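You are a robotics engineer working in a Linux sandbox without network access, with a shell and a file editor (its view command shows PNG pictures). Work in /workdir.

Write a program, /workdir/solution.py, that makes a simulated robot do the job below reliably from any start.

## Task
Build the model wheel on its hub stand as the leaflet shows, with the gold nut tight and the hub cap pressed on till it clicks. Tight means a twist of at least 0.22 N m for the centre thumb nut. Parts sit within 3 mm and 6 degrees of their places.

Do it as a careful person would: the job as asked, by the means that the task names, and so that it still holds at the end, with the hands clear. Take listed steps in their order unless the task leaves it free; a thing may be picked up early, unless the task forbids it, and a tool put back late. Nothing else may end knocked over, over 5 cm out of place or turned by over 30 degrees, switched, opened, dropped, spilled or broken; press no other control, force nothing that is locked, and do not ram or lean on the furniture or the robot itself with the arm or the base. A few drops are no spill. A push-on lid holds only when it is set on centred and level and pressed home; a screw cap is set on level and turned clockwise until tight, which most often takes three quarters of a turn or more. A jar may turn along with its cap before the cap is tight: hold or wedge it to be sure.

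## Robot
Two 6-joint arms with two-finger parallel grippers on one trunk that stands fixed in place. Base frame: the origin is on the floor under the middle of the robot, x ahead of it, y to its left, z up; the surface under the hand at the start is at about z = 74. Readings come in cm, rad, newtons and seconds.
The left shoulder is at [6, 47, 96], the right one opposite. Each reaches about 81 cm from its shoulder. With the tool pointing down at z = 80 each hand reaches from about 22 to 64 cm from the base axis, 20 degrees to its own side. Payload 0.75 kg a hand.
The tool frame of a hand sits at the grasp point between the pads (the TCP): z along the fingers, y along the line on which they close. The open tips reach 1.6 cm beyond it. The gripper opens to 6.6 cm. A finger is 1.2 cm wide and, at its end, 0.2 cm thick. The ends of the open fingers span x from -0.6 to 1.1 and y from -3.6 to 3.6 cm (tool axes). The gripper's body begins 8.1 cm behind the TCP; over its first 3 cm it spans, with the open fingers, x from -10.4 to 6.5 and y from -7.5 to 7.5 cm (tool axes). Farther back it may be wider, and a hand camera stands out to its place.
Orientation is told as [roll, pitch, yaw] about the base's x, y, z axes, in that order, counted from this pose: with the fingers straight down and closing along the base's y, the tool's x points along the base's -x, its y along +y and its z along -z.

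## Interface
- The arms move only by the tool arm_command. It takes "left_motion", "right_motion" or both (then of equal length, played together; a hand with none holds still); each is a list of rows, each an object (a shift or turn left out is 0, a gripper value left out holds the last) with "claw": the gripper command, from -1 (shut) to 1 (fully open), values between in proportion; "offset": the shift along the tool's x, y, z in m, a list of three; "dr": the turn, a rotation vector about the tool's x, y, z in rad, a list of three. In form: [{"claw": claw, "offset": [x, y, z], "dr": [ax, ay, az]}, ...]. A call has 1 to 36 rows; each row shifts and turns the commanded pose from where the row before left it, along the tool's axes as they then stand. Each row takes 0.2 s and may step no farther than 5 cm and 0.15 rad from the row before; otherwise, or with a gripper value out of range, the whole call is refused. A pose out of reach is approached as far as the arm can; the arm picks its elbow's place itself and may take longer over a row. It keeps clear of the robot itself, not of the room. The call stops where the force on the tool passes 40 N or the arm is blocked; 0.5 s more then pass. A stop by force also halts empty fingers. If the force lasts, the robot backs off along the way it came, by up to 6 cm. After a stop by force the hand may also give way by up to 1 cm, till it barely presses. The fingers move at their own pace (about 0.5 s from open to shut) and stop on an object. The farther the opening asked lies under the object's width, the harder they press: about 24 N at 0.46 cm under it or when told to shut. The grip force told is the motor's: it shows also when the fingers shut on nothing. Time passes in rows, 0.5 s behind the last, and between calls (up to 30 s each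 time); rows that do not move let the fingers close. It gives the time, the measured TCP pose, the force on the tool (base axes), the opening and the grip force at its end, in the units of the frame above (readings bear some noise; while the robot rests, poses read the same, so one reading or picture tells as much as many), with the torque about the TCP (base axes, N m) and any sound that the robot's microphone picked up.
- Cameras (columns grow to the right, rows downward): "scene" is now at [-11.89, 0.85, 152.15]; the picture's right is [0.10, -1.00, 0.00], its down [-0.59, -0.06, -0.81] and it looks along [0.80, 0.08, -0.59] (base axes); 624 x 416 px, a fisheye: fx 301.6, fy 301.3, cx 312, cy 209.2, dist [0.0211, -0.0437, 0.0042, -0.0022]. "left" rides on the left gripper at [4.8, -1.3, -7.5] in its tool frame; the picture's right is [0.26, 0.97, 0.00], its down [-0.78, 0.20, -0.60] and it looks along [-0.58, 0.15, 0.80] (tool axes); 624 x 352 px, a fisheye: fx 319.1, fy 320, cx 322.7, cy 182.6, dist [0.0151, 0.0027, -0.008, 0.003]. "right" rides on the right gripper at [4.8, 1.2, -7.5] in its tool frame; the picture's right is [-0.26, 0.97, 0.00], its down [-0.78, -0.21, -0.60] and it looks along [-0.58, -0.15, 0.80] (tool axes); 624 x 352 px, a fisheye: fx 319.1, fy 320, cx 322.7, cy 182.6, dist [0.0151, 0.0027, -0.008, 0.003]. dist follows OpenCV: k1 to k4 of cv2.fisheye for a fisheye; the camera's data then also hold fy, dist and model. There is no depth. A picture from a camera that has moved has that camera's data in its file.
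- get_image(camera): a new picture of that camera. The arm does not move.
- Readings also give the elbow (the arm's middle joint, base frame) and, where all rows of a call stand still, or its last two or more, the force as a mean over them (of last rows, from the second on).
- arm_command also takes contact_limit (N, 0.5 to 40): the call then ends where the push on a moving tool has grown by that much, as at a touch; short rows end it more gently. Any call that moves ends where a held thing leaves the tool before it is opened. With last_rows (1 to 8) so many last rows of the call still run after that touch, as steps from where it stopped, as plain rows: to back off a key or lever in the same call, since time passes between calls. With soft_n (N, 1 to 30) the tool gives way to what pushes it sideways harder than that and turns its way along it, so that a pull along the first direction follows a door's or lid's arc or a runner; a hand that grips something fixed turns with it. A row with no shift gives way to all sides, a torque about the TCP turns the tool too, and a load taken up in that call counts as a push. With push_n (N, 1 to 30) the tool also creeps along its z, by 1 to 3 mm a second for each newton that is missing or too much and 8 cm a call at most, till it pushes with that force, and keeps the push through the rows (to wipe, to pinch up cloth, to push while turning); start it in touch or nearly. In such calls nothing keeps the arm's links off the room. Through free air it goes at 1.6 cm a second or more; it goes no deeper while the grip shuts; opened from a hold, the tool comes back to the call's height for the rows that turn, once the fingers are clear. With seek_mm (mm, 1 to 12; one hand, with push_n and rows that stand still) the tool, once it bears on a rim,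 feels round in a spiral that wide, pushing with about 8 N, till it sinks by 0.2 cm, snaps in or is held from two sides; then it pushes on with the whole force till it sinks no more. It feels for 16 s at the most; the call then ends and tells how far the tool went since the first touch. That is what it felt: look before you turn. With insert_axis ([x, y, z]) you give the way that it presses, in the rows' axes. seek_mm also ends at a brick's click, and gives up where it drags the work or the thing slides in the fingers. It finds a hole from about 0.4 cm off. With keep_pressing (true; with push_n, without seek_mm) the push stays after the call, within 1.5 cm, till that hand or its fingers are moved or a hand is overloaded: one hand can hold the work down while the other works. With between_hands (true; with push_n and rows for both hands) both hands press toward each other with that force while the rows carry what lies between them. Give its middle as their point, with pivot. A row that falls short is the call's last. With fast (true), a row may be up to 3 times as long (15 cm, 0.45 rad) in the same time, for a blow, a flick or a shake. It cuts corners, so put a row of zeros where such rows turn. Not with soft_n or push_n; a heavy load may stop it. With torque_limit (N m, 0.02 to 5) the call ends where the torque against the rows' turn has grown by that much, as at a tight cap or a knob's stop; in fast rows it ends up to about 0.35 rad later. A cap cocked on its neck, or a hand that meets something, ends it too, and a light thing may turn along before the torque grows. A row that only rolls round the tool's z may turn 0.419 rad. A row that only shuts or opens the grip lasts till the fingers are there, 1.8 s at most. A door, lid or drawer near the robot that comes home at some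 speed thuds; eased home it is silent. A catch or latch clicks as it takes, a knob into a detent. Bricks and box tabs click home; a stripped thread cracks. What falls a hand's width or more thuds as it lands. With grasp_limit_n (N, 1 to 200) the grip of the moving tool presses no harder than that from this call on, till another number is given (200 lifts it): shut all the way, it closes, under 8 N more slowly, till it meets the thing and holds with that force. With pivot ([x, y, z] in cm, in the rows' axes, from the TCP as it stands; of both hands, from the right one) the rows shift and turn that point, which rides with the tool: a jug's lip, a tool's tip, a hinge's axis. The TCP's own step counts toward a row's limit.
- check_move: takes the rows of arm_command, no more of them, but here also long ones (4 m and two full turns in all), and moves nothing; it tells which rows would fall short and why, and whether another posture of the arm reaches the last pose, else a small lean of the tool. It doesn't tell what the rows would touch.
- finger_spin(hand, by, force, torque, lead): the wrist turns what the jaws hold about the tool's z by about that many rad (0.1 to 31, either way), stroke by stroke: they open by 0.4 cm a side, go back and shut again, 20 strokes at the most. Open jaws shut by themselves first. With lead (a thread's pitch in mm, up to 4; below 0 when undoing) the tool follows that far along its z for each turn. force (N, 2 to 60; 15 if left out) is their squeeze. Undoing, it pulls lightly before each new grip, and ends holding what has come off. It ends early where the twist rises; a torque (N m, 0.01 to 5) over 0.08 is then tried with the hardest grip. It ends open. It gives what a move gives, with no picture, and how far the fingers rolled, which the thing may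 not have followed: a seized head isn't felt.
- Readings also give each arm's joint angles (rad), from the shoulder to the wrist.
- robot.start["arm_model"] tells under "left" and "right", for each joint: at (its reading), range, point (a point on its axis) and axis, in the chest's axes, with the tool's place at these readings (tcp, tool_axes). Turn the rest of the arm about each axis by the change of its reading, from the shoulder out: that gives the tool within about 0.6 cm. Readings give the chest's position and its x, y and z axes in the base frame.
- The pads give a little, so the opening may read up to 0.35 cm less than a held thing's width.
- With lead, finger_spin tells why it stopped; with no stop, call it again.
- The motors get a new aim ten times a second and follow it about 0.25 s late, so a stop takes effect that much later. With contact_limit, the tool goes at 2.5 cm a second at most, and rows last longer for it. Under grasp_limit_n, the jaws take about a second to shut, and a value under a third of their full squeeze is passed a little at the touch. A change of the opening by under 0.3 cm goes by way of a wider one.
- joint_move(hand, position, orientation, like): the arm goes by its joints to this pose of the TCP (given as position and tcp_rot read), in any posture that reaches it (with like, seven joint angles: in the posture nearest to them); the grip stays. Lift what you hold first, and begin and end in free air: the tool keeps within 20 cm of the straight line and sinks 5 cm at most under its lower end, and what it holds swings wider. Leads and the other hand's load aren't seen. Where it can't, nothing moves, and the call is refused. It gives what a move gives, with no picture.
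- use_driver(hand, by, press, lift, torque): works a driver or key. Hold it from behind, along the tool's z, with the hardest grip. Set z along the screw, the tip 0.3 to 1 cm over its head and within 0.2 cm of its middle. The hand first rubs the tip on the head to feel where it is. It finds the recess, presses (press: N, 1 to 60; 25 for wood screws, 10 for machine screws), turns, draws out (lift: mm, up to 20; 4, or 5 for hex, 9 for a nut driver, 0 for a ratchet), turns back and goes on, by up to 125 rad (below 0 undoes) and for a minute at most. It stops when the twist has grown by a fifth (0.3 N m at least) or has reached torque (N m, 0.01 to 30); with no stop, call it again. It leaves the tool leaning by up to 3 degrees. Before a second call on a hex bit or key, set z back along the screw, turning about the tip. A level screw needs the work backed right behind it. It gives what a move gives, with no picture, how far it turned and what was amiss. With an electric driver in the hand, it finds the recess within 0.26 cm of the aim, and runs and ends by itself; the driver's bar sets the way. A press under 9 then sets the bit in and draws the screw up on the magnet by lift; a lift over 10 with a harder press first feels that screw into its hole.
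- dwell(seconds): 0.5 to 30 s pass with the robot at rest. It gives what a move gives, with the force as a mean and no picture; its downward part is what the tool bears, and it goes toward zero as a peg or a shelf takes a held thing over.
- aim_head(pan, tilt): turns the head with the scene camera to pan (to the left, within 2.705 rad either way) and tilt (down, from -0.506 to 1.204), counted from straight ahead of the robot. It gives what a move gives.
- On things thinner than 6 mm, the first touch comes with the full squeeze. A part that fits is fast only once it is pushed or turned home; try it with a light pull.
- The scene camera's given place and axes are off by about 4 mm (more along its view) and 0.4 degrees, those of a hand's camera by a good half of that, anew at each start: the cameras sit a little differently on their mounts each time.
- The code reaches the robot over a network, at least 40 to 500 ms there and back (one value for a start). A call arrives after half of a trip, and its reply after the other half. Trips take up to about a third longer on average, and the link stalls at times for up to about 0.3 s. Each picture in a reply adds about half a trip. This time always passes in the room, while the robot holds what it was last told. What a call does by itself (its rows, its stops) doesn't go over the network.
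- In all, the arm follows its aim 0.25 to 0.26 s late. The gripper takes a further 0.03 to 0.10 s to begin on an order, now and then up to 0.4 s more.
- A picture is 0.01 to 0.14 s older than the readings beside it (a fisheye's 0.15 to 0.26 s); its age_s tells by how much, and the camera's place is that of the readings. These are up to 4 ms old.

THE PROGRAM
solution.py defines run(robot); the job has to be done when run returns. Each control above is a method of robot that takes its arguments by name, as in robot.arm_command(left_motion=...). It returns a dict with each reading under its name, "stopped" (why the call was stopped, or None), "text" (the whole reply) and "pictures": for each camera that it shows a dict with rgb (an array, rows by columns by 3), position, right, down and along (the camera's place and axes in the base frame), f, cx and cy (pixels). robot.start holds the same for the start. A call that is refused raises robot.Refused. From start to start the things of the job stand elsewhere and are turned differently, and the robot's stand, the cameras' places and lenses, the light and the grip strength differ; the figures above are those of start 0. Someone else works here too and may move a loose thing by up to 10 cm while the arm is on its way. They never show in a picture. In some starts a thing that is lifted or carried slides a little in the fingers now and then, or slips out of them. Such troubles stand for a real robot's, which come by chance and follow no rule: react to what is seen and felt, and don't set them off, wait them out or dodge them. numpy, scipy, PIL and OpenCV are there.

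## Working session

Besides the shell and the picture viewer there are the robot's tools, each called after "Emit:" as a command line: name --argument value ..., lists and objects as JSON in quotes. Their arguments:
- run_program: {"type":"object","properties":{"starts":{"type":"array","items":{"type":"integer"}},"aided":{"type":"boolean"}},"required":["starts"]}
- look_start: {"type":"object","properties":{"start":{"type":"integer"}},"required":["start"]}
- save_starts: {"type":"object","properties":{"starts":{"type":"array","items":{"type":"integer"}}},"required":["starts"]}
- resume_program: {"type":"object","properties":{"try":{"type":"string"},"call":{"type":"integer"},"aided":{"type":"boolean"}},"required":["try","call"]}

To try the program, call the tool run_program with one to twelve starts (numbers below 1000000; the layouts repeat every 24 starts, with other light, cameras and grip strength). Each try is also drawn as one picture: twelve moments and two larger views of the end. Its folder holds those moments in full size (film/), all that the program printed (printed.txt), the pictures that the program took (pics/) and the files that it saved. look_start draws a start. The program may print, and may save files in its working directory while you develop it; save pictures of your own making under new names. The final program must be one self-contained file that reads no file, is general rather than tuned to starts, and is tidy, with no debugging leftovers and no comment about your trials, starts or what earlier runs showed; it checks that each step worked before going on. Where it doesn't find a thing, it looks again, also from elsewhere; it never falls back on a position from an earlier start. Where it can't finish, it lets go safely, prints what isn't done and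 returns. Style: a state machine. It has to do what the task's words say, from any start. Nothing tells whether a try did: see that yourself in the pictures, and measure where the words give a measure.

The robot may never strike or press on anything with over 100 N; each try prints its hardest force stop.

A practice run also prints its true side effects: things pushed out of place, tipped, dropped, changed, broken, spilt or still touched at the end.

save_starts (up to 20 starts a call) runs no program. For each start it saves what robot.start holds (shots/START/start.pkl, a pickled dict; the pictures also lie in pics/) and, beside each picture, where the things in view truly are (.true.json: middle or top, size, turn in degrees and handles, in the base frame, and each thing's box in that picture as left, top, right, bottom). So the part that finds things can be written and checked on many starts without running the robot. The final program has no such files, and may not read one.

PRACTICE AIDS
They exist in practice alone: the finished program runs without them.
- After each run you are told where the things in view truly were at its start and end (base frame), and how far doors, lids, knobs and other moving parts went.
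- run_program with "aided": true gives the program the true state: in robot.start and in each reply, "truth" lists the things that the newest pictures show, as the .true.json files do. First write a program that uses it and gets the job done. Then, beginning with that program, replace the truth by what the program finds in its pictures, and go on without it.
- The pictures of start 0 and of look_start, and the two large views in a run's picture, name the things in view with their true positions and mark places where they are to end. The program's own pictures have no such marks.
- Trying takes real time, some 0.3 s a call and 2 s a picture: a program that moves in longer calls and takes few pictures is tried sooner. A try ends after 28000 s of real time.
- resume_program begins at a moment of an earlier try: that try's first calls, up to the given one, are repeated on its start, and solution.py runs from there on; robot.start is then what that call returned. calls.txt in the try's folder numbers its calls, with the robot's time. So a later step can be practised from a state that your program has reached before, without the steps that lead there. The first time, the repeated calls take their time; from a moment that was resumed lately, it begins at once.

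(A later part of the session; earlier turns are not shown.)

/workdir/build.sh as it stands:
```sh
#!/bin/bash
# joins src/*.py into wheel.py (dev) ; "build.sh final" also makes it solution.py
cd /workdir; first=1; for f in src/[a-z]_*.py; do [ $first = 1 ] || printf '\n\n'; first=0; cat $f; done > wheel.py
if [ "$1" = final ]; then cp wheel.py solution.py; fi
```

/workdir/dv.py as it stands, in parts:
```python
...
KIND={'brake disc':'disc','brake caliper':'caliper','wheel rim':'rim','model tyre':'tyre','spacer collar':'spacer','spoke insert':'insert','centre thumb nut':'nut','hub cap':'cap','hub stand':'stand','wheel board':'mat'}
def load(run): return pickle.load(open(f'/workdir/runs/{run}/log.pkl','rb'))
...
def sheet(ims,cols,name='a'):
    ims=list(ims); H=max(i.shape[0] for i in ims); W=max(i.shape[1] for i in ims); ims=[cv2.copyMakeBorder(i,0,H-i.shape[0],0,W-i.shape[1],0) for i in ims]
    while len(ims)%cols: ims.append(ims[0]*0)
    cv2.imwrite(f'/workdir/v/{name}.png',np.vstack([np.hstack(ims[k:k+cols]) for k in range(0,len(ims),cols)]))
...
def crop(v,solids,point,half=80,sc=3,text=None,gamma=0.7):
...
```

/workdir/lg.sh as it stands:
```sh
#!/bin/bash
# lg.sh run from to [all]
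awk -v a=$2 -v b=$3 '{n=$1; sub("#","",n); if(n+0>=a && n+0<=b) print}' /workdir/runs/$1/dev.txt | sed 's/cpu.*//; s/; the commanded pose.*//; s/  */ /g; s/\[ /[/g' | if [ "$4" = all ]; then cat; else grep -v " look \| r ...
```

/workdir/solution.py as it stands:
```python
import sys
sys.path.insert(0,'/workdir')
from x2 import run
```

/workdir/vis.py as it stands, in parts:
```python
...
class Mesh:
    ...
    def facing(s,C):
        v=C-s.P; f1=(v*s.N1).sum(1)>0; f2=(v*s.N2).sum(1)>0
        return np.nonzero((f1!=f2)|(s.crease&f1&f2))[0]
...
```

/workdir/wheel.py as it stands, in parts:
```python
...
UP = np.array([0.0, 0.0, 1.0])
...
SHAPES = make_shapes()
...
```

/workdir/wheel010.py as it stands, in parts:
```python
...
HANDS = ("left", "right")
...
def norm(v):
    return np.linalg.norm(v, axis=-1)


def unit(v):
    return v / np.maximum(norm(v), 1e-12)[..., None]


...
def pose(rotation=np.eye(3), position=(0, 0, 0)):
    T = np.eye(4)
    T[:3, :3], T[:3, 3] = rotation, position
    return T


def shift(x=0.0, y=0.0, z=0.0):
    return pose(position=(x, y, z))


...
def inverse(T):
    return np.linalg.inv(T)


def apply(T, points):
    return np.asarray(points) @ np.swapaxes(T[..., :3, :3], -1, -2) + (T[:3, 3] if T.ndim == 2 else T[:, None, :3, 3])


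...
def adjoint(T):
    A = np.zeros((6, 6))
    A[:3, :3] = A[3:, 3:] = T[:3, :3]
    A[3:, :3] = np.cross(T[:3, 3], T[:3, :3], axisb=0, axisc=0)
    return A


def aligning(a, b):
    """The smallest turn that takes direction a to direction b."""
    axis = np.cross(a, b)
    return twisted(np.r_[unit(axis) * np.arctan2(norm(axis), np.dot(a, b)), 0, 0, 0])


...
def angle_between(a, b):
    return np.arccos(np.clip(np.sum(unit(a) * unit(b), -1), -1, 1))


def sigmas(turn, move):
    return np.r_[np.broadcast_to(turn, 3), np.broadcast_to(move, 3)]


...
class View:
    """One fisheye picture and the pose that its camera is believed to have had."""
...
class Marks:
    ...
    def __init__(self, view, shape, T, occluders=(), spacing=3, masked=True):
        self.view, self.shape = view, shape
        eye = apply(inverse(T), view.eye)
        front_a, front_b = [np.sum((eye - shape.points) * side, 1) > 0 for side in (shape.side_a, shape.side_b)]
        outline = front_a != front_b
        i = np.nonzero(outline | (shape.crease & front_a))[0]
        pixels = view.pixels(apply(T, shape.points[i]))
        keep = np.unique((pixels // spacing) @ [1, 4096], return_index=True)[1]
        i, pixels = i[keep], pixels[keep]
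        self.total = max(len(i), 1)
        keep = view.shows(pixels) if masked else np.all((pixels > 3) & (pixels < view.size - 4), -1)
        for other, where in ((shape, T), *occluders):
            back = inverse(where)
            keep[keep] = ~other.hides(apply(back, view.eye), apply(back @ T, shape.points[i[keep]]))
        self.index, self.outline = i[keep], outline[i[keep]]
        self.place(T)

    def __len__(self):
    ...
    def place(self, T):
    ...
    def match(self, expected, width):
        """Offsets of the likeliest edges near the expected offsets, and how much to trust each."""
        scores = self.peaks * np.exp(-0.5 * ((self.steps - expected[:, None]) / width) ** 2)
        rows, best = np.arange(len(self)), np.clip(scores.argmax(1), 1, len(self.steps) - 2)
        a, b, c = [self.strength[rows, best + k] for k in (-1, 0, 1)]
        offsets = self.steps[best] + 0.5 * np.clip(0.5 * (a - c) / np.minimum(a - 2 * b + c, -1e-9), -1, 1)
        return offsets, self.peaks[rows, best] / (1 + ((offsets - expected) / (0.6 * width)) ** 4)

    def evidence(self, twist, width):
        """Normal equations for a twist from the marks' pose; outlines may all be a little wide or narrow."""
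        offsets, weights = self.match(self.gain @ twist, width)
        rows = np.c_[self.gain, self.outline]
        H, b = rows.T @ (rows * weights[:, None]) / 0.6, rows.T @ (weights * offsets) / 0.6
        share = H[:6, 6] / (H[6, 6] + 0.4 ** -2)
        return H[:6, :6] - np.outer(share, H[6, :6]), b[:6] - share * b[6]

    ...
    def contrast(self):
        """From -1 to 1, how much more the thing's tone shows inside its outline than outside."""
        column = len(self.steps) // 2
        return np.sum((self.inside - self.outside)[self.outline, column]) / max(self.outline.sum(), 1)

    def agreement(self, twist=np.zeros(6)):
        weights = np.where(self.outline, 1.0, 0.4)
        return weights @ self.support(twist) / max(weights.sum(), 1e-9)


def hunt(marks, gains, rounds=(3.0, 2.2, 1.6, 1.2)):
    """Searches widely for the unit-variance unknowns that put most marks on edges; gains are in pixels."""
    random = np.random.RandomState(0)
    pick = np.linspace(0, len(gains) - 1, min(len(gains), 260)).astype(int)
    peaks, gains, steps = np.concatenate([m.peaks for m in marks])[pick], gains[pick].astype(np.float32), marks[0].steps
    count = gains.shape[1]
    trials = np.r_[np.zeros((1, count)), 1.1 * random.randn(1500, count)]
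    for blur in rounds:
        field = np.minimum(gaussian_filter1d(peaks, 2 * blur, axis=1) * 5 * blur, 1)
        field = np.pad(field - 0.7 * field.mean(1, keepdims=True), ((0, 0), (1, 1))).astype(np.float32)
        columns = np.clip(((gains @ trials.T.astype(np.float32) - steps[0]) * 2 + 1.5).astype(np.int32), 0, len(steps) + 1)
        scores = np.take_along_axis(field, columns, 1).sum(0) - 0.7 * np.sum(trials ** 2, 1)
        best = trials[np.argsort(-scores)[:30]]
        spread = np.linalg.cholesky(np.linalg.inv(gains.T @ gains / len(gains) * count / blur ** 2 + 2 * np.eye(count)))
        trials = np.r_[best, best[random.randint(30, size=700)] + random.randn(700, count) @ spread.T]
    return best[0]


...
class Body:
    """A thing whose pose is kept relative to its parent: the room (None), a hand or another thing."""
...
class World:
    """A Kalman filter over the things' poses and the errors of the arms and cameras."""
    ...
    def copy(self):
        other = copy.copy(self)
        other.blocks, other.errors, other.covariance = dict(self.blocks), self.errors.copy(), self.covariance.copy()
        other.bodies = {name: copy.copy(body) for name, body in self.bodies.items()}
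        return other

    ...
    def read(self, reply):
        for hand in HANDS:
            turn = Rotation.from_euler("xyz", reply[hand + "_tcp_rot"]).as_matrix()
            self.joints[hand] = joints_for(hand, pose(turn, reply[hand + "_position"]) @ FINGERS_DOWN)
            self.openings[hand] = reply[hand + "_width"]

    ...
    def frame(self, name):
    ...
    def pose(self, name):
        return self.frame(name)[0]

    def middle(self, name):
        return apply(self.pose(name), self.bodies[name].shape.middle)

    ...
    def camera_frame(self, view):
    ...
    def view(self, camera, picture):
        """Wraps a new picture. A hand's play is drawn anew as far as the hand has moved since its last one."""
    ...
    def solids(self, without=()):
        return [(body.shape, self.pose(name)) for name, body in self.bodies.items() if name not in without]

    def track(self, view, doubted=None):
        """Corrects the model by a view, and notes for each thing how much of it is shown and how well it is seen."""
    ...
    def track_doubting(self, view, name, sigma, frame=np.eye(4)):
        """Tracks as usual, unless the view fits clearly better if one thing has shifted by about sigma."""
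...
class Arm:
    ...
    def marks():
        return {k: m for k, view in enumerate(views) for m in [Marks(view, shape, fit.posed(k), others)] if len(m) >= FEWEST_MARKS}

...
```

```bash
cd /workdir && ./lg.sh 010_start11 55 75 | cut -c1-120; ./lg.sh 010_start9 165 182 | cut -c1-120; grep -n "set(" wheel.py | head -20
```

```text
56 98 release caliper 
58 100 verify caliper 
58 100 accept caliper 
62 106 inspect insert+ insert [34.2 -9.33 76.23] seen 0.68 shown 1.00 tilt 0/0 err [0.1 -0.03 0.03] dyaw -0 
62 106 make_way insert+ 
66 115 inspect spacer spacer [59.92 -7.49 75.63] seen 0.61 shown 0.97 tilt 0/0 err [0.22 0.11 0.03] 
66 115 make_way spacer 
68 119 inspect rim rim [49.44 -23.17 77.01] seen 0.71 shown 0.70 tilt 0/0 err [0.24 0.03 0.01] dyaw -0 
68 119 prepare rim right cost 0.0 final 1 open 2.5 tilt 7 pitch 8 
73 129 pick rim w 0.73 
75 132 carry rim 
165 317 pick tyre w 2.09 
167 321 carry tyre 
1072:        for name in set(world.bodies) - {"mat", *without}:
1389:    field = tone_field(world, view, tone, set(world.bodies) - {"mat"})
1539:        self.built, self.reachable, self.misleading = [], set(), []
1676:    def offset(self):
1755:        for self.name in set(self.loose()) - self.reachable if kind == "rim" else ():
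1759:        names = names or [name for name in self.loose() if not bodies[name].sure and {kind, bodies[name].kind} == set(SMALL[BLUE])]
1888:            if self.offset()[2] < seat.rest + (0.45 if seat.rest else 0.27):
1892:            if self.offset()[2] < seat.entry + 0.6:
1893:                arm.line(shift(z=seat.entry + 1.0 - self.offset()[2]) @ arm.tool)
1898:                if norm(self.offset()[:2] - nudge) < 0.05:
1900:            while height > bottom and self.offset()[2] < height + 0.45:
1953:                if self.offset()[2] > 0.4:
```

```bash
cd /workdir && (for h in 1 2 3 4 5; do o=$(PYTHONHASHSEED=$h python3 replay.py 010_start11); echo $h $o; [ $(echo $o | cut -d' ' -f2) -gt 600 ] && break; done) & cd /workdir; (for h in 1 2 3 4 5; do o=$(PYTHONHASHSEED=$h python3 replay.py 010_start9); echo $h $o; [ $(echo $o | cut -d' ' -f2) -gt 600 ] && break; done); wait
```

```text
1 010_start11 631 632 192
1 010_start9 1069 1070 322
```

```bash
cd /workdir && cat > bench.py <<'E'
from dv import *
RUNS=['010_start%d'%s for s in (8,0,6,9,10,11)]
def unpack(d):
    w=World.__new__(World); w.__dict__.update(copy.deepcopy(d)); B={}
    for n,x in w.bodies.items():
        b=B[n]=Body.__new__(Body); b.__dict__.update(x); b.shape=SHAPES[b.kind]
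    w.bodies=B; return w
def records(run,what=None): return [r for r in pickle.load(open(f'/workdir/bench/{run}.pkl','rb')) if what in(None,r['what'])]
def error(w,kind,T,truth):
    """error of the middle (less the common offset of the stand), estimated and true tilt"""
    m=apply(T,SHAPES[kind].middle); c=[t for t in truth or [] if KIND.get(t['name'])==kind]
    if not c: return None
    t=min(c,key=lambda t:norm(np.array(t['centre'])-m)); s=[t for t in truth if t['name']=='hub stand']
    e=m-t['centre']
    if s and 'stand' in w.bodies and kind!='stand': e[:2]-=(w.pose('stand')[:2,3]-s[0]['centre'][:2])
    return e,np.degrees(angle_between(T[:3,2],UP)),t['tilt']
def relook(r,w=None):
    w=w or unpack(r['world']); v=w.view(r['hand'],r['picture'])
    if r['doubt'] is None: w.track(v)
    else: w.track_doubting(v,r['name'],r['doubt'],r['frame'])
    return w,v
def reviews(r):
    out=[]
    for d in r['views']:
        v=View.__new__(View); v.__dict__.update(d); out.append(v)
    return out
E
cat > b1.py <<'E'
from bench import *
for run in sys.argv[1:]:
    n=Counter(); bad=Counter()
    for r in records(run,'look'):
        if r['name'] not in r['world']['bodies'] or r['state'] in('inspect','search','review','screw','tighten'): continue
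        w0=unpack(r['world']); b=w0.bodies[r['name']]; e0=error(w0,b.kind,w0.pose(r['name']),r['truth'])
        w,v=relook(r); e=error(w,b.kind,w.pose(r['name']),r['truth'])
        if e is None: continue
        isbad=lambda e:norm(e[0])>0.33 or abs(e[1]-e[2])>5.5
        n[b.kind]+=1
        if isbad(e):
            bad[b.kind]+=1
            print(run[4:],r['i'],r['state'],r['name'],'before' if isbad(e0) else 'NEW',e0[0],'%.0f'%e0[1],'after',e[0],'%.0f/%.0f'%e[1:],'seen %.2f'%w.bodies[r['name']].seen)
    print(run,dict(n),dict(bad))
E
(python3 b1.py 010_start8 010_start0 010_start9 > o1.txt &  python3 b1.py 010_start6 010_start10 010_start11 > o2.txt; wait); cat o1.txt o2.txt | sed 's/  */ /g; s/\[ /[/g' | grep -v before; cat o1.txt o2.txt | grep before | awk '{print $1,$3,$4}' | uniq -c | tr '\n' ';' | sed 's/  */ /g'
```

```text
start8 321 fit insert+ NEW [0.01 0.03 0.11] 0 after [-0.08 -0.1 0.2 ] 17/1 seen 0.67
start8 371 carry insert++ NEW [-0.08 -0.09 0.04] 0 after [-0.03 -0.09 0.09] 9/0 seen 0.71
start8 432 verify insert++++ NEW [-0.06 -0.04 0.05] 0 after [-0.16 -0.29 0.71] 6/0 seen 0.64
start8 456 fit insert++++ NEW [-0.05 0.01 0.25] 0 after [-0.13 0.07 0.3 ] 1/1 seen 0.60
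010_start8 {'disc': 5, 'caliper': 6, 'rim': 5, 'tyre': 5, 'spacer': 7, 'nut': 5, 'insert': 43, 'cap': 30} {'caliper': 1, 'insert': 11}
010_start0 {'disc': 5, 'caliper': 7, 'rim': 9, 'tyre': 5, 'spacer': 7, 'nut': 4} {}
start9 424 fit insert++ NEW [-0.02 0.08 0.22] 0 after [0. 0.03 0.46] 6/0 seen 0.74
start9 583 verify cap NEW [0.01 0.01 -0.07] 0 after [0.37 -0.71 0.12] 6/0 seen 0.74
010_start9 {'disc': 5, 'caliper': 12, 'rim': 5, 'tyre': 9, 'spacer': 5, 'nut': 6, 'insert': 35, 'cap': 127} {'insert': 6, 'cap': 117}
start6 185 pick nut NEW [0.03 -0.13 0.02] 27 after [-0.24 -0.18 0.18] 27/27 seen 0.49
010_start6 {'disc': 5, 'caliper': 7, 'rim': 5, 'tyre': 7, 'spacer': 5, 'nut': 9} {'nut': 1}
start10 161 fit spacer NEW [-0.26 0.17 0.04] 1 after [-0.31 0.17 0.09] 0/0 seen 0.72
start10 387 verify insert++ NEW [-0.08 -0. 0.07] 0 after [-0.19 -0.07 0.3 ] 3/0 seen 0.82
start10 583 verify cap NEW [0.01 0. -0.08] 0 after [0.19 0.25 0.59] 1/0 seen 0.48
start10 594 verify cap NEW [0.01 0. -0.08] 0 after [0.21 0.3 0.72] 2/0 seen 0.48
010_start10 {'disc': 5, 'caliper': 7, 'rim': 5, 'tyre': 7, 'spacer': 24, 'nut': 7, 'insert': 28, 'cap': 29} {'tyre': 1, 'spacer': 15, 'insert': 2, 'cap': 6}
start11 125 fit spacer NEW [-0.09 0.09 0.28] 1 after [-0.13 0.15 0.26] 1/1 seen 0.71
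start11 339 carry insert NEW [0.09 -0.03 0. ] 0 after [-0.09 0.05 0.18] 9/1 seen 0.60
start11 537 carry insert NEW [0.14 0.12 0. ] 1 after [-0.02 0. 0.05] 7/1 seen 0.80
010_start11 {'disc': 5, 'caliper': 5, 'rim': 5, 'tyre': 5, 'spacer': 5, 'nut': 6, 'insert': 57} {'spacer': 1, 'insert': 31}
 1 start8 pick caliper; 1 start8 carry insert+; 2 start8 fit insert++; 1 start8 pick insert+++; 1 start8 pick insert++++; 1 start8 verify insert++++; 1 start8 pick insert++++; 1 start9 pick insert; 2 start9 fit insert++; 1 start9 pick insert+++; 1 start9 carry insert+++; 1 start9 verify cap; 1 start9 pick cap; 1 start9 carry cap; 16 start9 fit cap; 1 start9 carry cap; 1 start9 pick cap; 1 start9 carry cap; 16 start9 fit cap; 1 start9 carry cap; 1 start9 pick cap; 1 start9 carry cap; 16 start9 fit cap; 1 start9 carry cap; 2 start9 pick cap; 1 start9 carry cap; 16 start9 fit cap; 1 start9 carry cap; 1 start9 pick cap; 1 start9 carry cap; 16 start9 fit cap; 1 start9 carry cap; 1 start9 pick cap; 1 start9 carry cap; 16 start9 fit cap; 1 start9 carry cap; 1 start10 pick tyre; 13 start10 fit spacer; 1 start10 carry spacer; 1 start10 pick insert++++; 1 start10 verify cap; 1 start10 tamp cap; 1 start10 verify cap; 1 start10 pick cap; 2 start11 fit insert+; 1 start11 carry insert+; 16 start11 fit insert; 2 start11 carry insert; 2 start11 pick insert++; 1 start11 carry insert++; 1 start11 pick insert+++; 4 start11 pick insert++++;
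```

```bash
cd /workdir && ./lg.sh 010_start9 520 630 all | grep -v " rec " | cut -c1-135 | sed 's/ shown [0-9.]*//' | head -60; echo; ./lg.sh 010_start10 495 612 | cut -c1-135
```

```text
521 1026 look cap [29.02 0.51 75.12] seen 0.17 tilt 10/180 err [0.12 -0.39 0.32]
521 1026 inspect cap cap [29.01 0.63 74.76] seen 0.66 tilt 177/180 err [0.11 -0.27 -0.04] 
521 1026 prepare cap left cost 14.7 final 0 open 4.3 tilt 50 pitch 128 
524 1042 look cap [29.02 0.59 74.78] seen 0.63 tilt 179/180 err [0.12 -0.31 -0.02]
528 1050 pick cap w 2.24 
530 1056 look cap [37.99 6.55 78.07] seen 0.50 tilt 82/82 err [0.09 -0.35 0.17]
532 1058 look cap [38.18 6.28 78.38] seen 0.52 tilt 81/81 err [0.08 -0.42 0.18]
532 1058 carry cap 
537 1068 set_down cap 
539 1070 look cap [37.92 6.44 75.99] seen 0.29 tilt 0/84 err [0.02 -0.56 -0.41]
541 1074 look cap [37.83 6.28 76.03] seen 0.52 tilt 7/84 err [-0.07 -0.72 -0.37]
541 1074 inspect cap cap [38.02 6.46 76.32] seen 0.82 tilt 86/84 err [0.12 -0.54 -0.08] 
541 1074 prepare cap left cost 0.8 final 1 open 4.3 tilt 56 pitch 30 
543 1080 look cap [38.04 6.51 76.43] seen 0.83 tilt 85/84 err [0.14 -0.49 0.03]
545 1084 !! pick: the fingers met something over the cap
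545 1084 pick cap w 4.30 
547 1088 recover cap 
549 1091 look cap [38.04 6.54 76.43] seen 0.81 tilt 85/84 err [0.14 -0.46 0.03]
551 1095 look cap [38.05 6.55 76.43] seen 0.74 tilt 86/84 err [0.15 -0.45 0.03]
551 1095 inspect cap cap [38.09 6.48 76.29] seen 0.79 tilt 87/84 err [0.19 -0.52 -0.11] 
551 1095 prepare cap left cost 0.9 final 1 open 4.3 tilt 57 pitch 30 
553 1102 look cap [38.06 6.56 76.43] seen 0.87 tilt 85/84 err [0.16 -0.44 0.03]
557 1109 pick cap w 2.36 
559 1117 look cap [46.54 -4.88 85.45] seen 0.92 tilt 1/1 err [0.14 -0.48 0.05] off [-0.08 -0.06 2.02] 1 w 2.36
559 1117 carry cap 
561 1120 look cap [46.72 -5.05 85.02] seen 0.93 tilt 0/1 err [0.12 -0.45 0.02] off [0.08 0.13 1.59] 0 w 2.36
566 1127 look cap [46.8 -5.19 84.47] seen 0.95 tilt 1/1 err [0.1 -0.49 0.07] off [0.21 0.22 1.04] 1 w 2.36
569 1131 look cap [46.61 -5.14 85.45] seen 0.95 tilt 1/1 err [0.11 -0.44 0.05] off [0.19 0.01 2.02] 1 w 2.36
575 1140 look cap [46.6 -5.07 83.67] seen 0.82 tilt 1/3 err [0.1 -0.47 -0.03] off [0.1 0.01 0.24] 1 w 2.36
575 1140 fit cap 
 #576 heard: snap
578 1151 press cap 
581 1156 release cap 
583 1158 look cap [46.95 -5.68 83.62] seen 0.74 tilt 6/0 err [0.05 -0.48 0.12] off [0.73 0.28 0.19] 6 w 6.58
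585 1162 look cap [46.96 -5.72 83.59] seen 0.68 tilt 1/0 err [0.06 -0.52 0.09] off [0.76 0.39 0.16] 1 w 6.58
585 1162 !! verify: the cap isn't home
585 1162 verify cap 
585 1162 recover cap 
585 1162 prepare cap right cost 0.2 final 1 open 4.3 tilt 7 pitch 8 
588 1173 look cap [46.95 -5.7 83.62] seen 0.65 tilt 1/0 err [0.05 -0.5 0.12] off [0.73 0.38 0.19] 1 w 6.60
 #592 heard: pop
592 1181 pick cap w 2.40 
594 1183 look cap [46.94 -4.96 85.69] seen 0.56 tilt 1/1 err [0.14 -0.46 -0.01] off [-0.02 0.34 2.26] 1 w 2.40
594 1183 carry cap 
596 1186 look cap [46.41 -4.98 85.14] seen 0.46 tilt 1/1 err [0.11 -0.38 0.04] off [-0. -0.18 1.71] 1 w 2.40
601 1194 look cap [46.76 -4.93 84.42] seen 0.43 tilt 1/2 err [0.16 -0.43 0.02] off [-0.03 0.16 0.99] 1 w 2.40
604 1198 look cap [46.57 -4.89 85.37] seen 0.55 tilt 0/1 err [0.07 -0.39 0.07] off [-0.08 -0.01 1.94] 0 w 2.40
609 1206 look cap [46.74 -4.87 84.39] seen 0.33 tilt 1/3 err [0.14 -0.47 -0.01] off [-0.1 0.15 0.96] 1 w 2.40
612 1210 look cap [46.52 -5.2 85.19] seen 0.58 tilt 2/4 err [0.12 -0.5 -0.01] off [0.25 -0.08 1.76] 2 w 2.40
616 1216 look cap [46.64 -4.92 84.43] seen 0.38 tilt 1/2 err [0.14 -0.42 0.03] off [-0.06 0.06 1. ] 1 w 2.40
619 1220 look cap [46.7 -5.02 85.01] seen 0.60 tilt 1/2 err [0.1 -0.42 0.01] off [0.06 0.1 1.58] 1 w 2.40
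624 1228 look cap [46.6 -4.74 84.51] seen 0.44 tilt 2/2 err [-0. -0.54 0.11] off [-0.21 -0.01 1.08] 2 w 2.40
627 1232 look cap [46.54 -4.85 85.07] seen 0.51 tilt 0/1 err [-0.06 -0.35 0.17] off [-0.12 -0.06 1.64] 0 w 2.40

496 975 verify insert++++ 
496 975 accept insert++++ 
496 975 prepare cap right cost 0.2 final 1 open 4.3 tilt 8 pitch 8 
501 986 pick cap w 2.36 
503 990 carry cap 
509 999 fit cap 
 #510 heard: snap
512 1010 press cap 
515 1015 release cap 
519 1022 !! verify: the cap isn't home
519 1022 verify cap 
519 1022 recover cap 
519 1022 prepare cap 
526 1040 tamp cap 
530 1046 !! verify: the cap isn't home
530 1046 verify cap 
530 1046 recover cap 
530 1046 prepare cap 
537 1064 tamp cap 
541 1071 !! verify: the cap isn't home
541 1071 verify cap 
541 1071 recover cap 
541 1071 prepare cap 
548 1089 tamp cap 
552 1096 !! verify: the cap isn't home
552 1096 verify cap 
552 1096 recover cap 
552 1096 prepare cap 
559 1114 tamp cap 
563 1120 !! verify: the cap isn't home
563 1120 verify cap 
563 1120 recover cap 
563 1120 prepare cap 
570 1138 tamp cap 
574 1145 !! verify: the cap isn't home
574 1145 verify cap 
574 1145 recover cap 
574 1145 prepare cap 
581 1163 tamp cap 
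585 1169 !! verify: the cap isn't home
585 1169 verify cap 
585 1169 recover cap 
585 1169 prepare cap 
592 1187 tamp cap 
596 1194 !! verify: the cap isn't home
596 1194 verify cap 
596 1194 recover cap 
596 1194 prepare cap right cost 0.2 final 1 open 4.3 tilt 14 pitch 15 
602 1207 pick cap w 2.36 
604 1208 carry cap 
604 1208 fit cap 
607 1219 press cap 
609 1222 !! release: the right arm stopped: stopped in row 1 (right hand): the force on the tool passed its limit at 40 N (the readings
 #609 stopped in row 1 (right hand): the force on the tool passed its limit at 40 N (the readings are from after the stop)
609 1222 release cap 
611 1225 recover cap 
612 1229 !! Not done: cap
612 1229 finish cap 
```

```bash
cd /workdir && cat > b2.py <<'E'
from bench import *
ims=[]
for run,ids in (('010_start8',(321,371,432)),('010_start11',(339,537)),('010_start10',(387,))):
  for r in records(run,'look'):
    if r['i'] in ids:
        w=unpack(r['world']); v=w.view(r['hand'],r['picture']); n=r['name']; sh=w.bodies[n].shape; w.covariance[w.blocks[n]]*=1e-3; w.covariance[:,w.blocks[n]]*=1e-3; w.track(v,n); p=w.middle(n)
        half=int(np.clip(v.focal[0]*3.6/norm(p-v.eye),40,130)); S=[(sh,w.pose(n))]+w.solids([n,'mat'])
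        im=crop(v,S,p,half,5,'%d %.2f'%(r['i'],w.bodies[n].seen)); ims.append(cv2.resize(im,(620,620),interpolation=cv2.INTER_AREA)[90:530])
sheet(ims,3)
E
python3 b2.py
```

```text
(no output)
```

View /workdir/v/a.png

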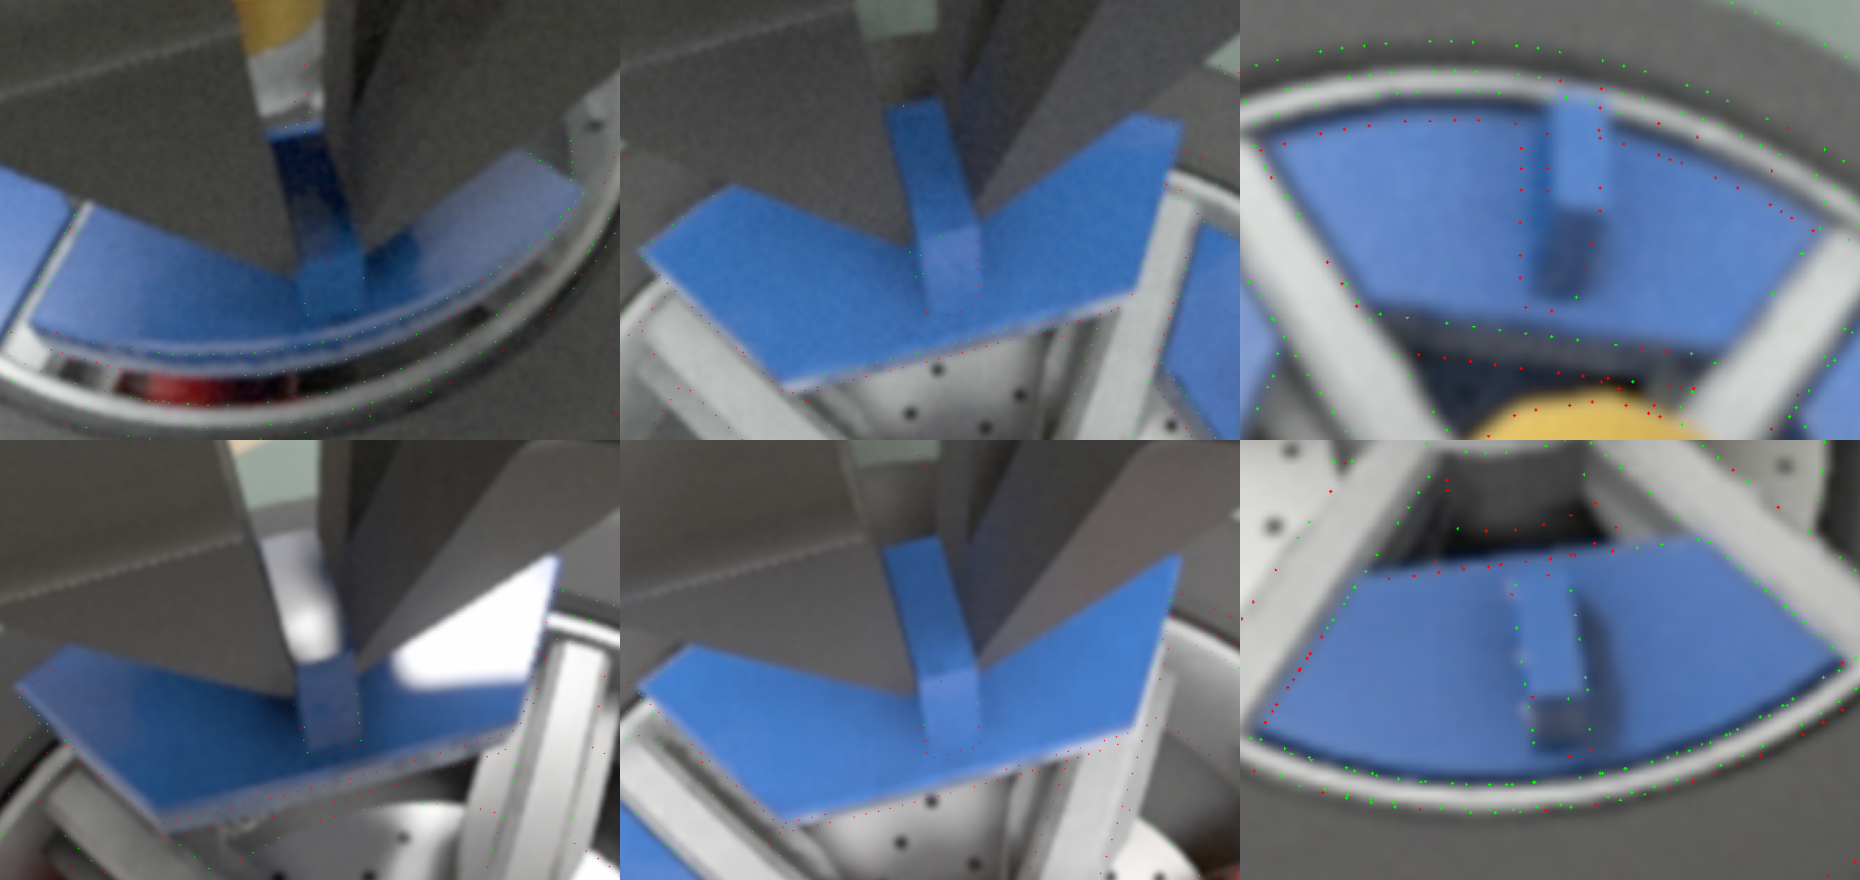

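```bash
cd /workdir && cat > b3.py <<'E'
from bench import *
out=[]
for run in sys.argv[1:]:
    for r in records(run,'look'):
        n=r['name']
        if n not in r['world']['bodies'] or r['state'] not in('pick','carry','inspect','verify'): continue
        w=unpack(r['world']); hand=r['hand']
        if r['state'] in('carry','verify'): n='stand'
        if r['state']=='inspect' and 'last' in dir() and last!=(n,r['i']-2): last=(n,r['i']); continue
        last=(n,r['i']); b=w.bodies[n]
        if w.bodies[n].parent in HANDS: continue
        v=w.view(hand,r['picture']); T,J=w.frame(n); C,CJ=w.camera_frame(v); p=apply(T,b.shape.middle); F=shift(*p)@aligning(UP,unit(p-v.eye))
        A=(adjoint(inverse(F))@(J-CJ))[3:5]; sd=np.sqrt(np.diag(A@w.covariance@A.T)); p0=apply(inverse(C),p)
        w.track_doubting(v,n,sigmas([.01,.01,.03],.6)); p1=apply(inverse(w.camera_frame(v)[0]),w.middle(n)); d=norm(np.cross(unit(p0),p1))
        seen=max(x.seen for k,x in w.bodies.items() if k==n or x.parent==n)
        if seen>0.55: out.append((r['state'],d,norm(sd),run,r['i'],n))
for st in('pick','carry','inspect','verify'):
    E=[o for o in out if o[0]==st]; d=np.array([o[1] for o in E]); s=np.array([o[2] for o in E])
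    print(st,len(E),'d',np.percentile(d,[50,75,90,97]),'sd',np.percentile(s,[10,50,90]),'ratio',np.percentile(d/s,[50,75,90,97]),[(o[3][9:],o[4],o[5],round(o[1],2)) for o in E if o[1]/o[2]>2.5][:9])
E
(python3 b3.py 010_start8 010_start0 010_start9 > o1.txt &  python3 b3.py 010_start6 010_start10 010_start11 > o2.txt; wait); cat o1.txt o2.txt | sed 's/np.float64//g'
```

```text
pick 42 d [0.09 0.15 0.19 0.24] sd [0.08 0.09 0.15] ratio [0.94 1.2  2.1  2.74] [('9', 667, 'cap', (0.21)), ('9', 748, 'cap', (0.24)), ('9', 826, 'cap', (0.24))]
carry 37 d [0.07 0.1  0.12 0.37] sd [0.08 0.08 0.11] ratio [0.6  1.08 1.51 3.93] [('9', 594, 'stand', (0.76)), ('9', 815, 'stand', (0.38))]
inspect 22 d [0.1  0.16 0.19 0.29] sd [0.09 0.13 0.22] ratio [0.82 1.03 1.5  2.43] [('0', 134, 'spacer', (0.44))]
verify 50 d [0.11 0.18 0.33 0.39] sd [0.09 0.09 0.11] ratio [1.19 1.84 3.83 4.18] [('8', 543, 'stand', (0.29)), ('8', 554, 'stand', (0.32)), ('8', 565, 'stand', (0.38)), ('8', 574, 'stand', (0.29)), ('8', 576, 'stand', (0.38)), ('8', 585, 'stand', (0.35)), ('8', 587, 'stand', (0.39)), ('8', 596, 'stand', (0.33)), ('8', 598, 'stand', (0.46))]
pick 33 d [0.09 0.15 0.2  0.25] sd [0.08 0.1  0.16] ratio [0.85 1.21 1.44 1.89] [('6', 534, 'nut', (0.23))]
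carry 37 d [0.07 0.13 0.17 0.17] sd [0.08 0.09 0.12] ratio [0.83 1.47 1.72 2.1 ] [('11', 339, 'stand', (0.2))]
inspect 24 d [0.09 0.18 0.31 0.51] sd [0.09 0.11 0.22] ratio [0.68 1.18 2.18 2.57] [('6', 12, 'disc', (0.33)), ('11', 529, 'insert', (0.24))]
verify 36 d [0.09 0.14 0.22 0.36] sd [0.08 0.09 0.11] ratio [0.81 1.53 2.5  3.92] [('10', 541, 'stand', (0.26)), ('10', 552, 'stand', (0.32)), ('10', 563, 'stand', (0.36)), ('10', 574, 'stand', (0.43))]
```

```bash
cd /workdir && python3 - <<'E'
import re
p='src/b_vision.py'; s=open(p).read()
s=s.replace('''        front_a, front_b = [np.sum((eye - shape.points) * side, 1) > 0 for side in (shape.side_a, shape.side_b)]
        outline = front_a != front_b
        i = np.nonzero(outline | (shape.crease & front_a))[0]
''','''        facing = np.sum(unit(eye - shape.points) * [shape.side_a, shape.side_b], 2)
        outline = (facing[0] > 0) != (facing[1] > 0)
        i = np.nonzero(outline | (shape.crease & (facing[0] > 0)))[0]
''')
s=s.replace('''        self.index, self.outline = i[keep], outline[i[keep]]
        self.place(T)
''','''        self.index = i = i[keep]
        # A face seen at a grazing angle mirrors its surroundings, so the thing's colour ends at its near edge.
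        coloured = np.clip((facing[:, i] - 0.1) / 0.35, 0, 1)
        self.outline = np.where(shape.crease[i], abs(coloured[0] - coloured[1]), 1.0)
        self.inner = shape.crease[i] * coloured.min(0)
        self.trust = 0.2 + 0.8 * (self.outline + self.inner)
        self.place(T)
''')
s=s.replace('''        offsets, weights = self.match(self.gain @ twist, width)
        rows''','''        offsets, weights = self.match(self.gain @ twist, width)
        weights = weights * self.trust
        rows''')
s=s.replace('''        return np.sum((self.inside - self.outside)[self.outline, column]) / max(self.outline.sum(), 1)''',
'''        return self.outline @ (self.inside - self.outside)[:, column] / max(self.outline.sum(), 1)''')
s=s.replace('''        weights = np.where(self.outline, 1.0, 0.4)
''','''        weights = self.outline + 0.4 * self.inner
''')
s=s.replace('''    peaks, gains, steps = np.concatenate([m.peaks for m in marks])[pick], gains[pick].astype(np.float32), marks[0].steps
''','''    peaks, gains, steps = np.concatenate([m.peaks for m in marks])[pick], gains[pick].astype(np.float32), marks[0].steps
    trust = np.concatenate([m.trust for m in marks])[pick, None]
''')
s=s.replace("np.pad(field - 0.7 * field.mean(1, keepdims=True), (","np.pad(trust * (field - 0.7 * field.mean(1, keepdims=True)), (")
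open(p,'w').write(s)
E
./build.sh; cat > b4.py <<'E'
from bench import *
out=[]
for run in sys.argv[1:]:
    for r in records(run,'look'):
        if r['name'] not in r['world']['bodies'] or r['state'] in('inspect','search','review','screw','tighten'): continue
        if run=='010_start9' and r['i']>585 or run=='010_start8' and r['i']>510 or run=='010_start10' and r['i']>520: continue
        w0=unpack(r['world']); b=w0.bodies[r['name']]; e0=error(w0,b.kind,w0.pose(r['name']),r['truth'])
        if e0 is None or norm(e0[0])>0.33 or abs(e0[1]-e0[2])>5.5: continue
        w,v=relook(r); e=error(w,b.kind,w.pose(r['name']),r['truth'])
        out.append((b.kind,'held' if b.parent in HANDS else r['state'],e[0],e[1]-e[2],w.bodies[r['name']].seen,run[9:],r['i']))
pickle.dump(out,open('b4_%s.pkl'%sys.argv[1],'wb'))
E
cat > b4.sh <<'E'
python3 b4.py 010_start8 010_start0 010_start9 & python3 b4.py 010_start6 010_start10 010_start11; wait
python3 - <<'F'
from dv import *
O=sum([pickle.load(open('b4_010_start%d.pkl'%s,'rb')) for s in(8,6)],[])
for k in sorted({o[:2] for o in O}):
    E=[o for o in O if o[:2]==k]; e=np.array([o[2] for o in E]); t=np.array([o[3] for o in E]); s=np.array([o[4] for o in E])
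    print('%-8s %-6s %3d'%(*k,len(E)),'z %.2f sd %.2f xy %.2f tilt %.1f seen %.2f min %.2f'%(e[:,2].mean(),e[:,2].std(),np.sqrt((e[:,:2]**2).sum(1).mean()),np.sqrt((t**2).mean()),s.mean(),s.min()),[o[5:] for o in E if norm(o[2])>0.33 or abs(o[3])>5.5] or '')
F
E
cp wheel.py wheel_new.py; cp wheel010.py wheel.py; bash b4.sh > o1.txt; cp wheel_new.py wheel.py; bash b4.sh > o2.txt; paste -d'\n' o1.txt o2.txt | grep -v "disc\|spacer"
```

```text
caliper  held    27 z 0.01 sd 0.07 xy 0.11 tilt 0.9 seen 0.73 min 0.48 
caliper  held    27 z 0.00 sd 0.07 xy 0.11 tilt 0.9 seen 0.74 min 0.50 
caliper  pick     9 z -0.03 sd 0.05 xy 0.10 tilt 0.4 seen 0.89 min 0.78 
caliper  pick     9 z -0.03 sd 0.05 xy 0.18 tilt 0.5 seen 0.90 min 0.79 [('6', 40)]
caliper  verify   6 z -0.07 sd 0.02 xy 0.07 tilt 0.3 seen 0.78 min 0.74 
caliper  verify   6 z -0.07 sd 0.02 xy 0.08 tilt 0.3 seen 0.77 min 0.66 
cap      held    12 z 0.02 sd 0.13 xy 0.10 tilt 1.0 seen 0.68 min 0.41 
cap      held    12 z 0.04 sd 0.10 xy 0.09 tilt 0.9 seen 0.71 min 0.46 
cap      pick     5 z 0.01 sd 0.02 xy 0.10 tilt 0.9 seen 0.82 min 0.63 
cap      pick     5 z 0.02 sd 0.02 xy 0.10 tilt 1.2 seen 0.85 min 0.65 
cap      verify   5 z 0.10 sd 0.10 xy 0.36 tilt 3.6 seen 0.74 min 0.70 [('9', 583)]
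cap      verify   5 z 0.18 sd 0.21 xy 0.34 tilt 4.5 seen 0.76 min 0.71 [('9', 583)]
insert   held    77 z 0.14 sd 0.09 xy 0.11 tilt 2.7 seen 0.68 min 0.43 [('8', 321), ('8', 371), ('8', 456), ('9', 424), ('11', 339), ('11', 537)]
insert   held    77 z 0.11 sd 0.09 xy 0.10 tilt 2.7 seen 0.71 min 0.49 [('11', 339)]
insert   pick    17 z 0.04 sd 0.02 xy 0.17 tilt 0.2 seen 0.72 min 0.46 
insert   pick    17 z 0.05 sd 0.05 xy 0.18 tilt 0.8 seen 0.79 min 0.64 
insert   verify  21 z 0.11 sd 0.14 xy 0.12 tilt 1.6 seen 0.67 min 0.08 [('8', 432), ('10', 387)]
insert   verify  21 z 0.15 sd 0.19 xy 0.11 tilt 1.9 seen 0.72 min 0.07 [('8', 409), ('8', 432), ('9', 410)]
nut      held    19 z 0.06 sd 0.04 xy 0.09 tilt 0.6 seen 0.57 min 0.42 
nut      held    19 z 0.06 sd 0.03 xy 0.09 tilt 0.6 seen 0.64 min 0.53 
nut      pick    12 z 0.07 sd 0.04 xy 0.13 tilt 0.1 seen 0.59 min 0.31 [('6', 185)]
nut      pick    12 z 0.07 sd 0.03 xy 0.12 tilt 0.1 seen 0.65 min 0.27 
nut      verify   5 z 0.08 sd 0.00 xy 0.04 tilt 0.2 seen 0.53 min 0.34 
nut      verify   5 z 0.08 sd 0.01 xy 0.04 tilt 0.2 seen 0.58 min 0.34 
rim      held    19 z 0.03 sd 0.09 xy 0.11 tilt 0.4 seen 0.53 min 0.43 
rim      held    19 z 0.04 sd 0.08 xy 0.11 tilt 0.5 seen 0.55 min 0.48 
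rim      pick     6 z 0.02 sd 0.00 xy 0.16 tilt 0.1 seen 0.65 min 0.61 
rim      pick     6 z 0.03 sd 0.00 xy 0.16 tilt 0.1 seen 0.68 min 0.64 
rim      verify   6 z 0.01 sd 0.03 xy 0.06 tilt 0.1 seen 0.77 min 0.73 
rim      verify   6 z 0.03 sd 0.03 xy 0.07 tilt 0.2 seen 0.76 min 0.71 
tyre     held    23 z 0.13 sd 0.06 xy 0.14 tilt 0.5 seen 0.66 min 0.54 
tyre     held    23 z 0.12 sd 0.06 xy 0.13 tilt 0.5 seen 0.62 min 0.50 
tyre     pick     7 z 0.02 sd 0.01 xy 0.18 tilt 0.3 seen 0.54 min 0.45 
tyre     pick     7 z 0.03 sd 0.03 xy 0.14 tilt 0.6 seen 0.52 min 0.39 
tyre     verify   6 z -0.00 sd 0.04 xy 0.09 tilt 0.8 seen 0.65 min 0.60 
tyre     verify   6 z 0.01 sd 0.03 xy 0.08 tilt 0.8 seen 0.67 min 0.63 
```

```bash
cd /workdir && cat > b5.py <<'E'
from bench import *
ims=[];raw=[]
want={}
for a in sys.argv[1:]: s,i=a.split(':'); want.setdefault('010_start'+s,[]).append(int(i))
for run,ids in want.items():
  for r in records(run,'look'):
    if r['i'] in ids:
        w,v=relook(r); n=r['name']; sh=w.bodies[n].shape; p=w.middle(n)
        half=int(np.clip(v.focal[0]*(sh.radius+0.3)/norm(p-v.eye),20,130)); S=[(sh,w.pose(n))]+w.solids([n,'mat']); sc=max(2,round(230/half))
        f=lambda im:cv2.resize(im,(460,460),interpolation=cv2.INTER_AREA)
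        ims.append(f(crop(v,S,p,half,sc,'%d %.2f'%(r['i'],w.bodies[n].seen)))); raw.append(f(crop(v,[],p,half,sc)))
        print([(t['size'],t['centre'],t['tilt']) for t in r['truth'] if KIND.get(t['name'])==w.bodies[n].kind and norm(t['centre']-p)<2])
sheet(raw+ims,len(ims))
E
./lg.sh 010_start11 510 600 all | grep " look" | cut -c1-100 | head -30 | awk '{print $1,$4,$9,$13}' | tr '\n' ';'; python3 b5.py 11:517 11:566 11:581 11:587
```

```text
510 insert 0.79 0/0;512 insert 0.10 43/127;514 insert 0.12 43/127;517 insert 0.50 128/127;527 insert 0.27 0/0;529 insert 0.88 0/0;531 insert 0.78 0/0;537 insert 0.80 7/1;539 insert seen tilt;546 insert 0.80 1/6;549 insert 0.79 1/5;555 insert seen tilt;560 insert seen tilt;562 insert 0.25 128/127;564 insert 0.14 128/127;566 insert 0.50 128/127;577 insert 0.10 0/90;579 insert 0.16 0/90;581 insert 0.71 91/90;587 insert 0.74 1/0;589 insert 0.68 0/1;596 insert 0.74 0/0;[([2.8, 6.9, 2.1], [52.3, -48.4, 75.0], 127)]
[([2.8, 6.9, 2.1], [52.6, -48.3, 75.0], 127)]
[([2.8, 6.9, 2.1], [38.8, 16.3, 76.6], 90)]
[([2.8, 6.9, 2.1], [46.3, 0.6, 82.4], 0)]
```

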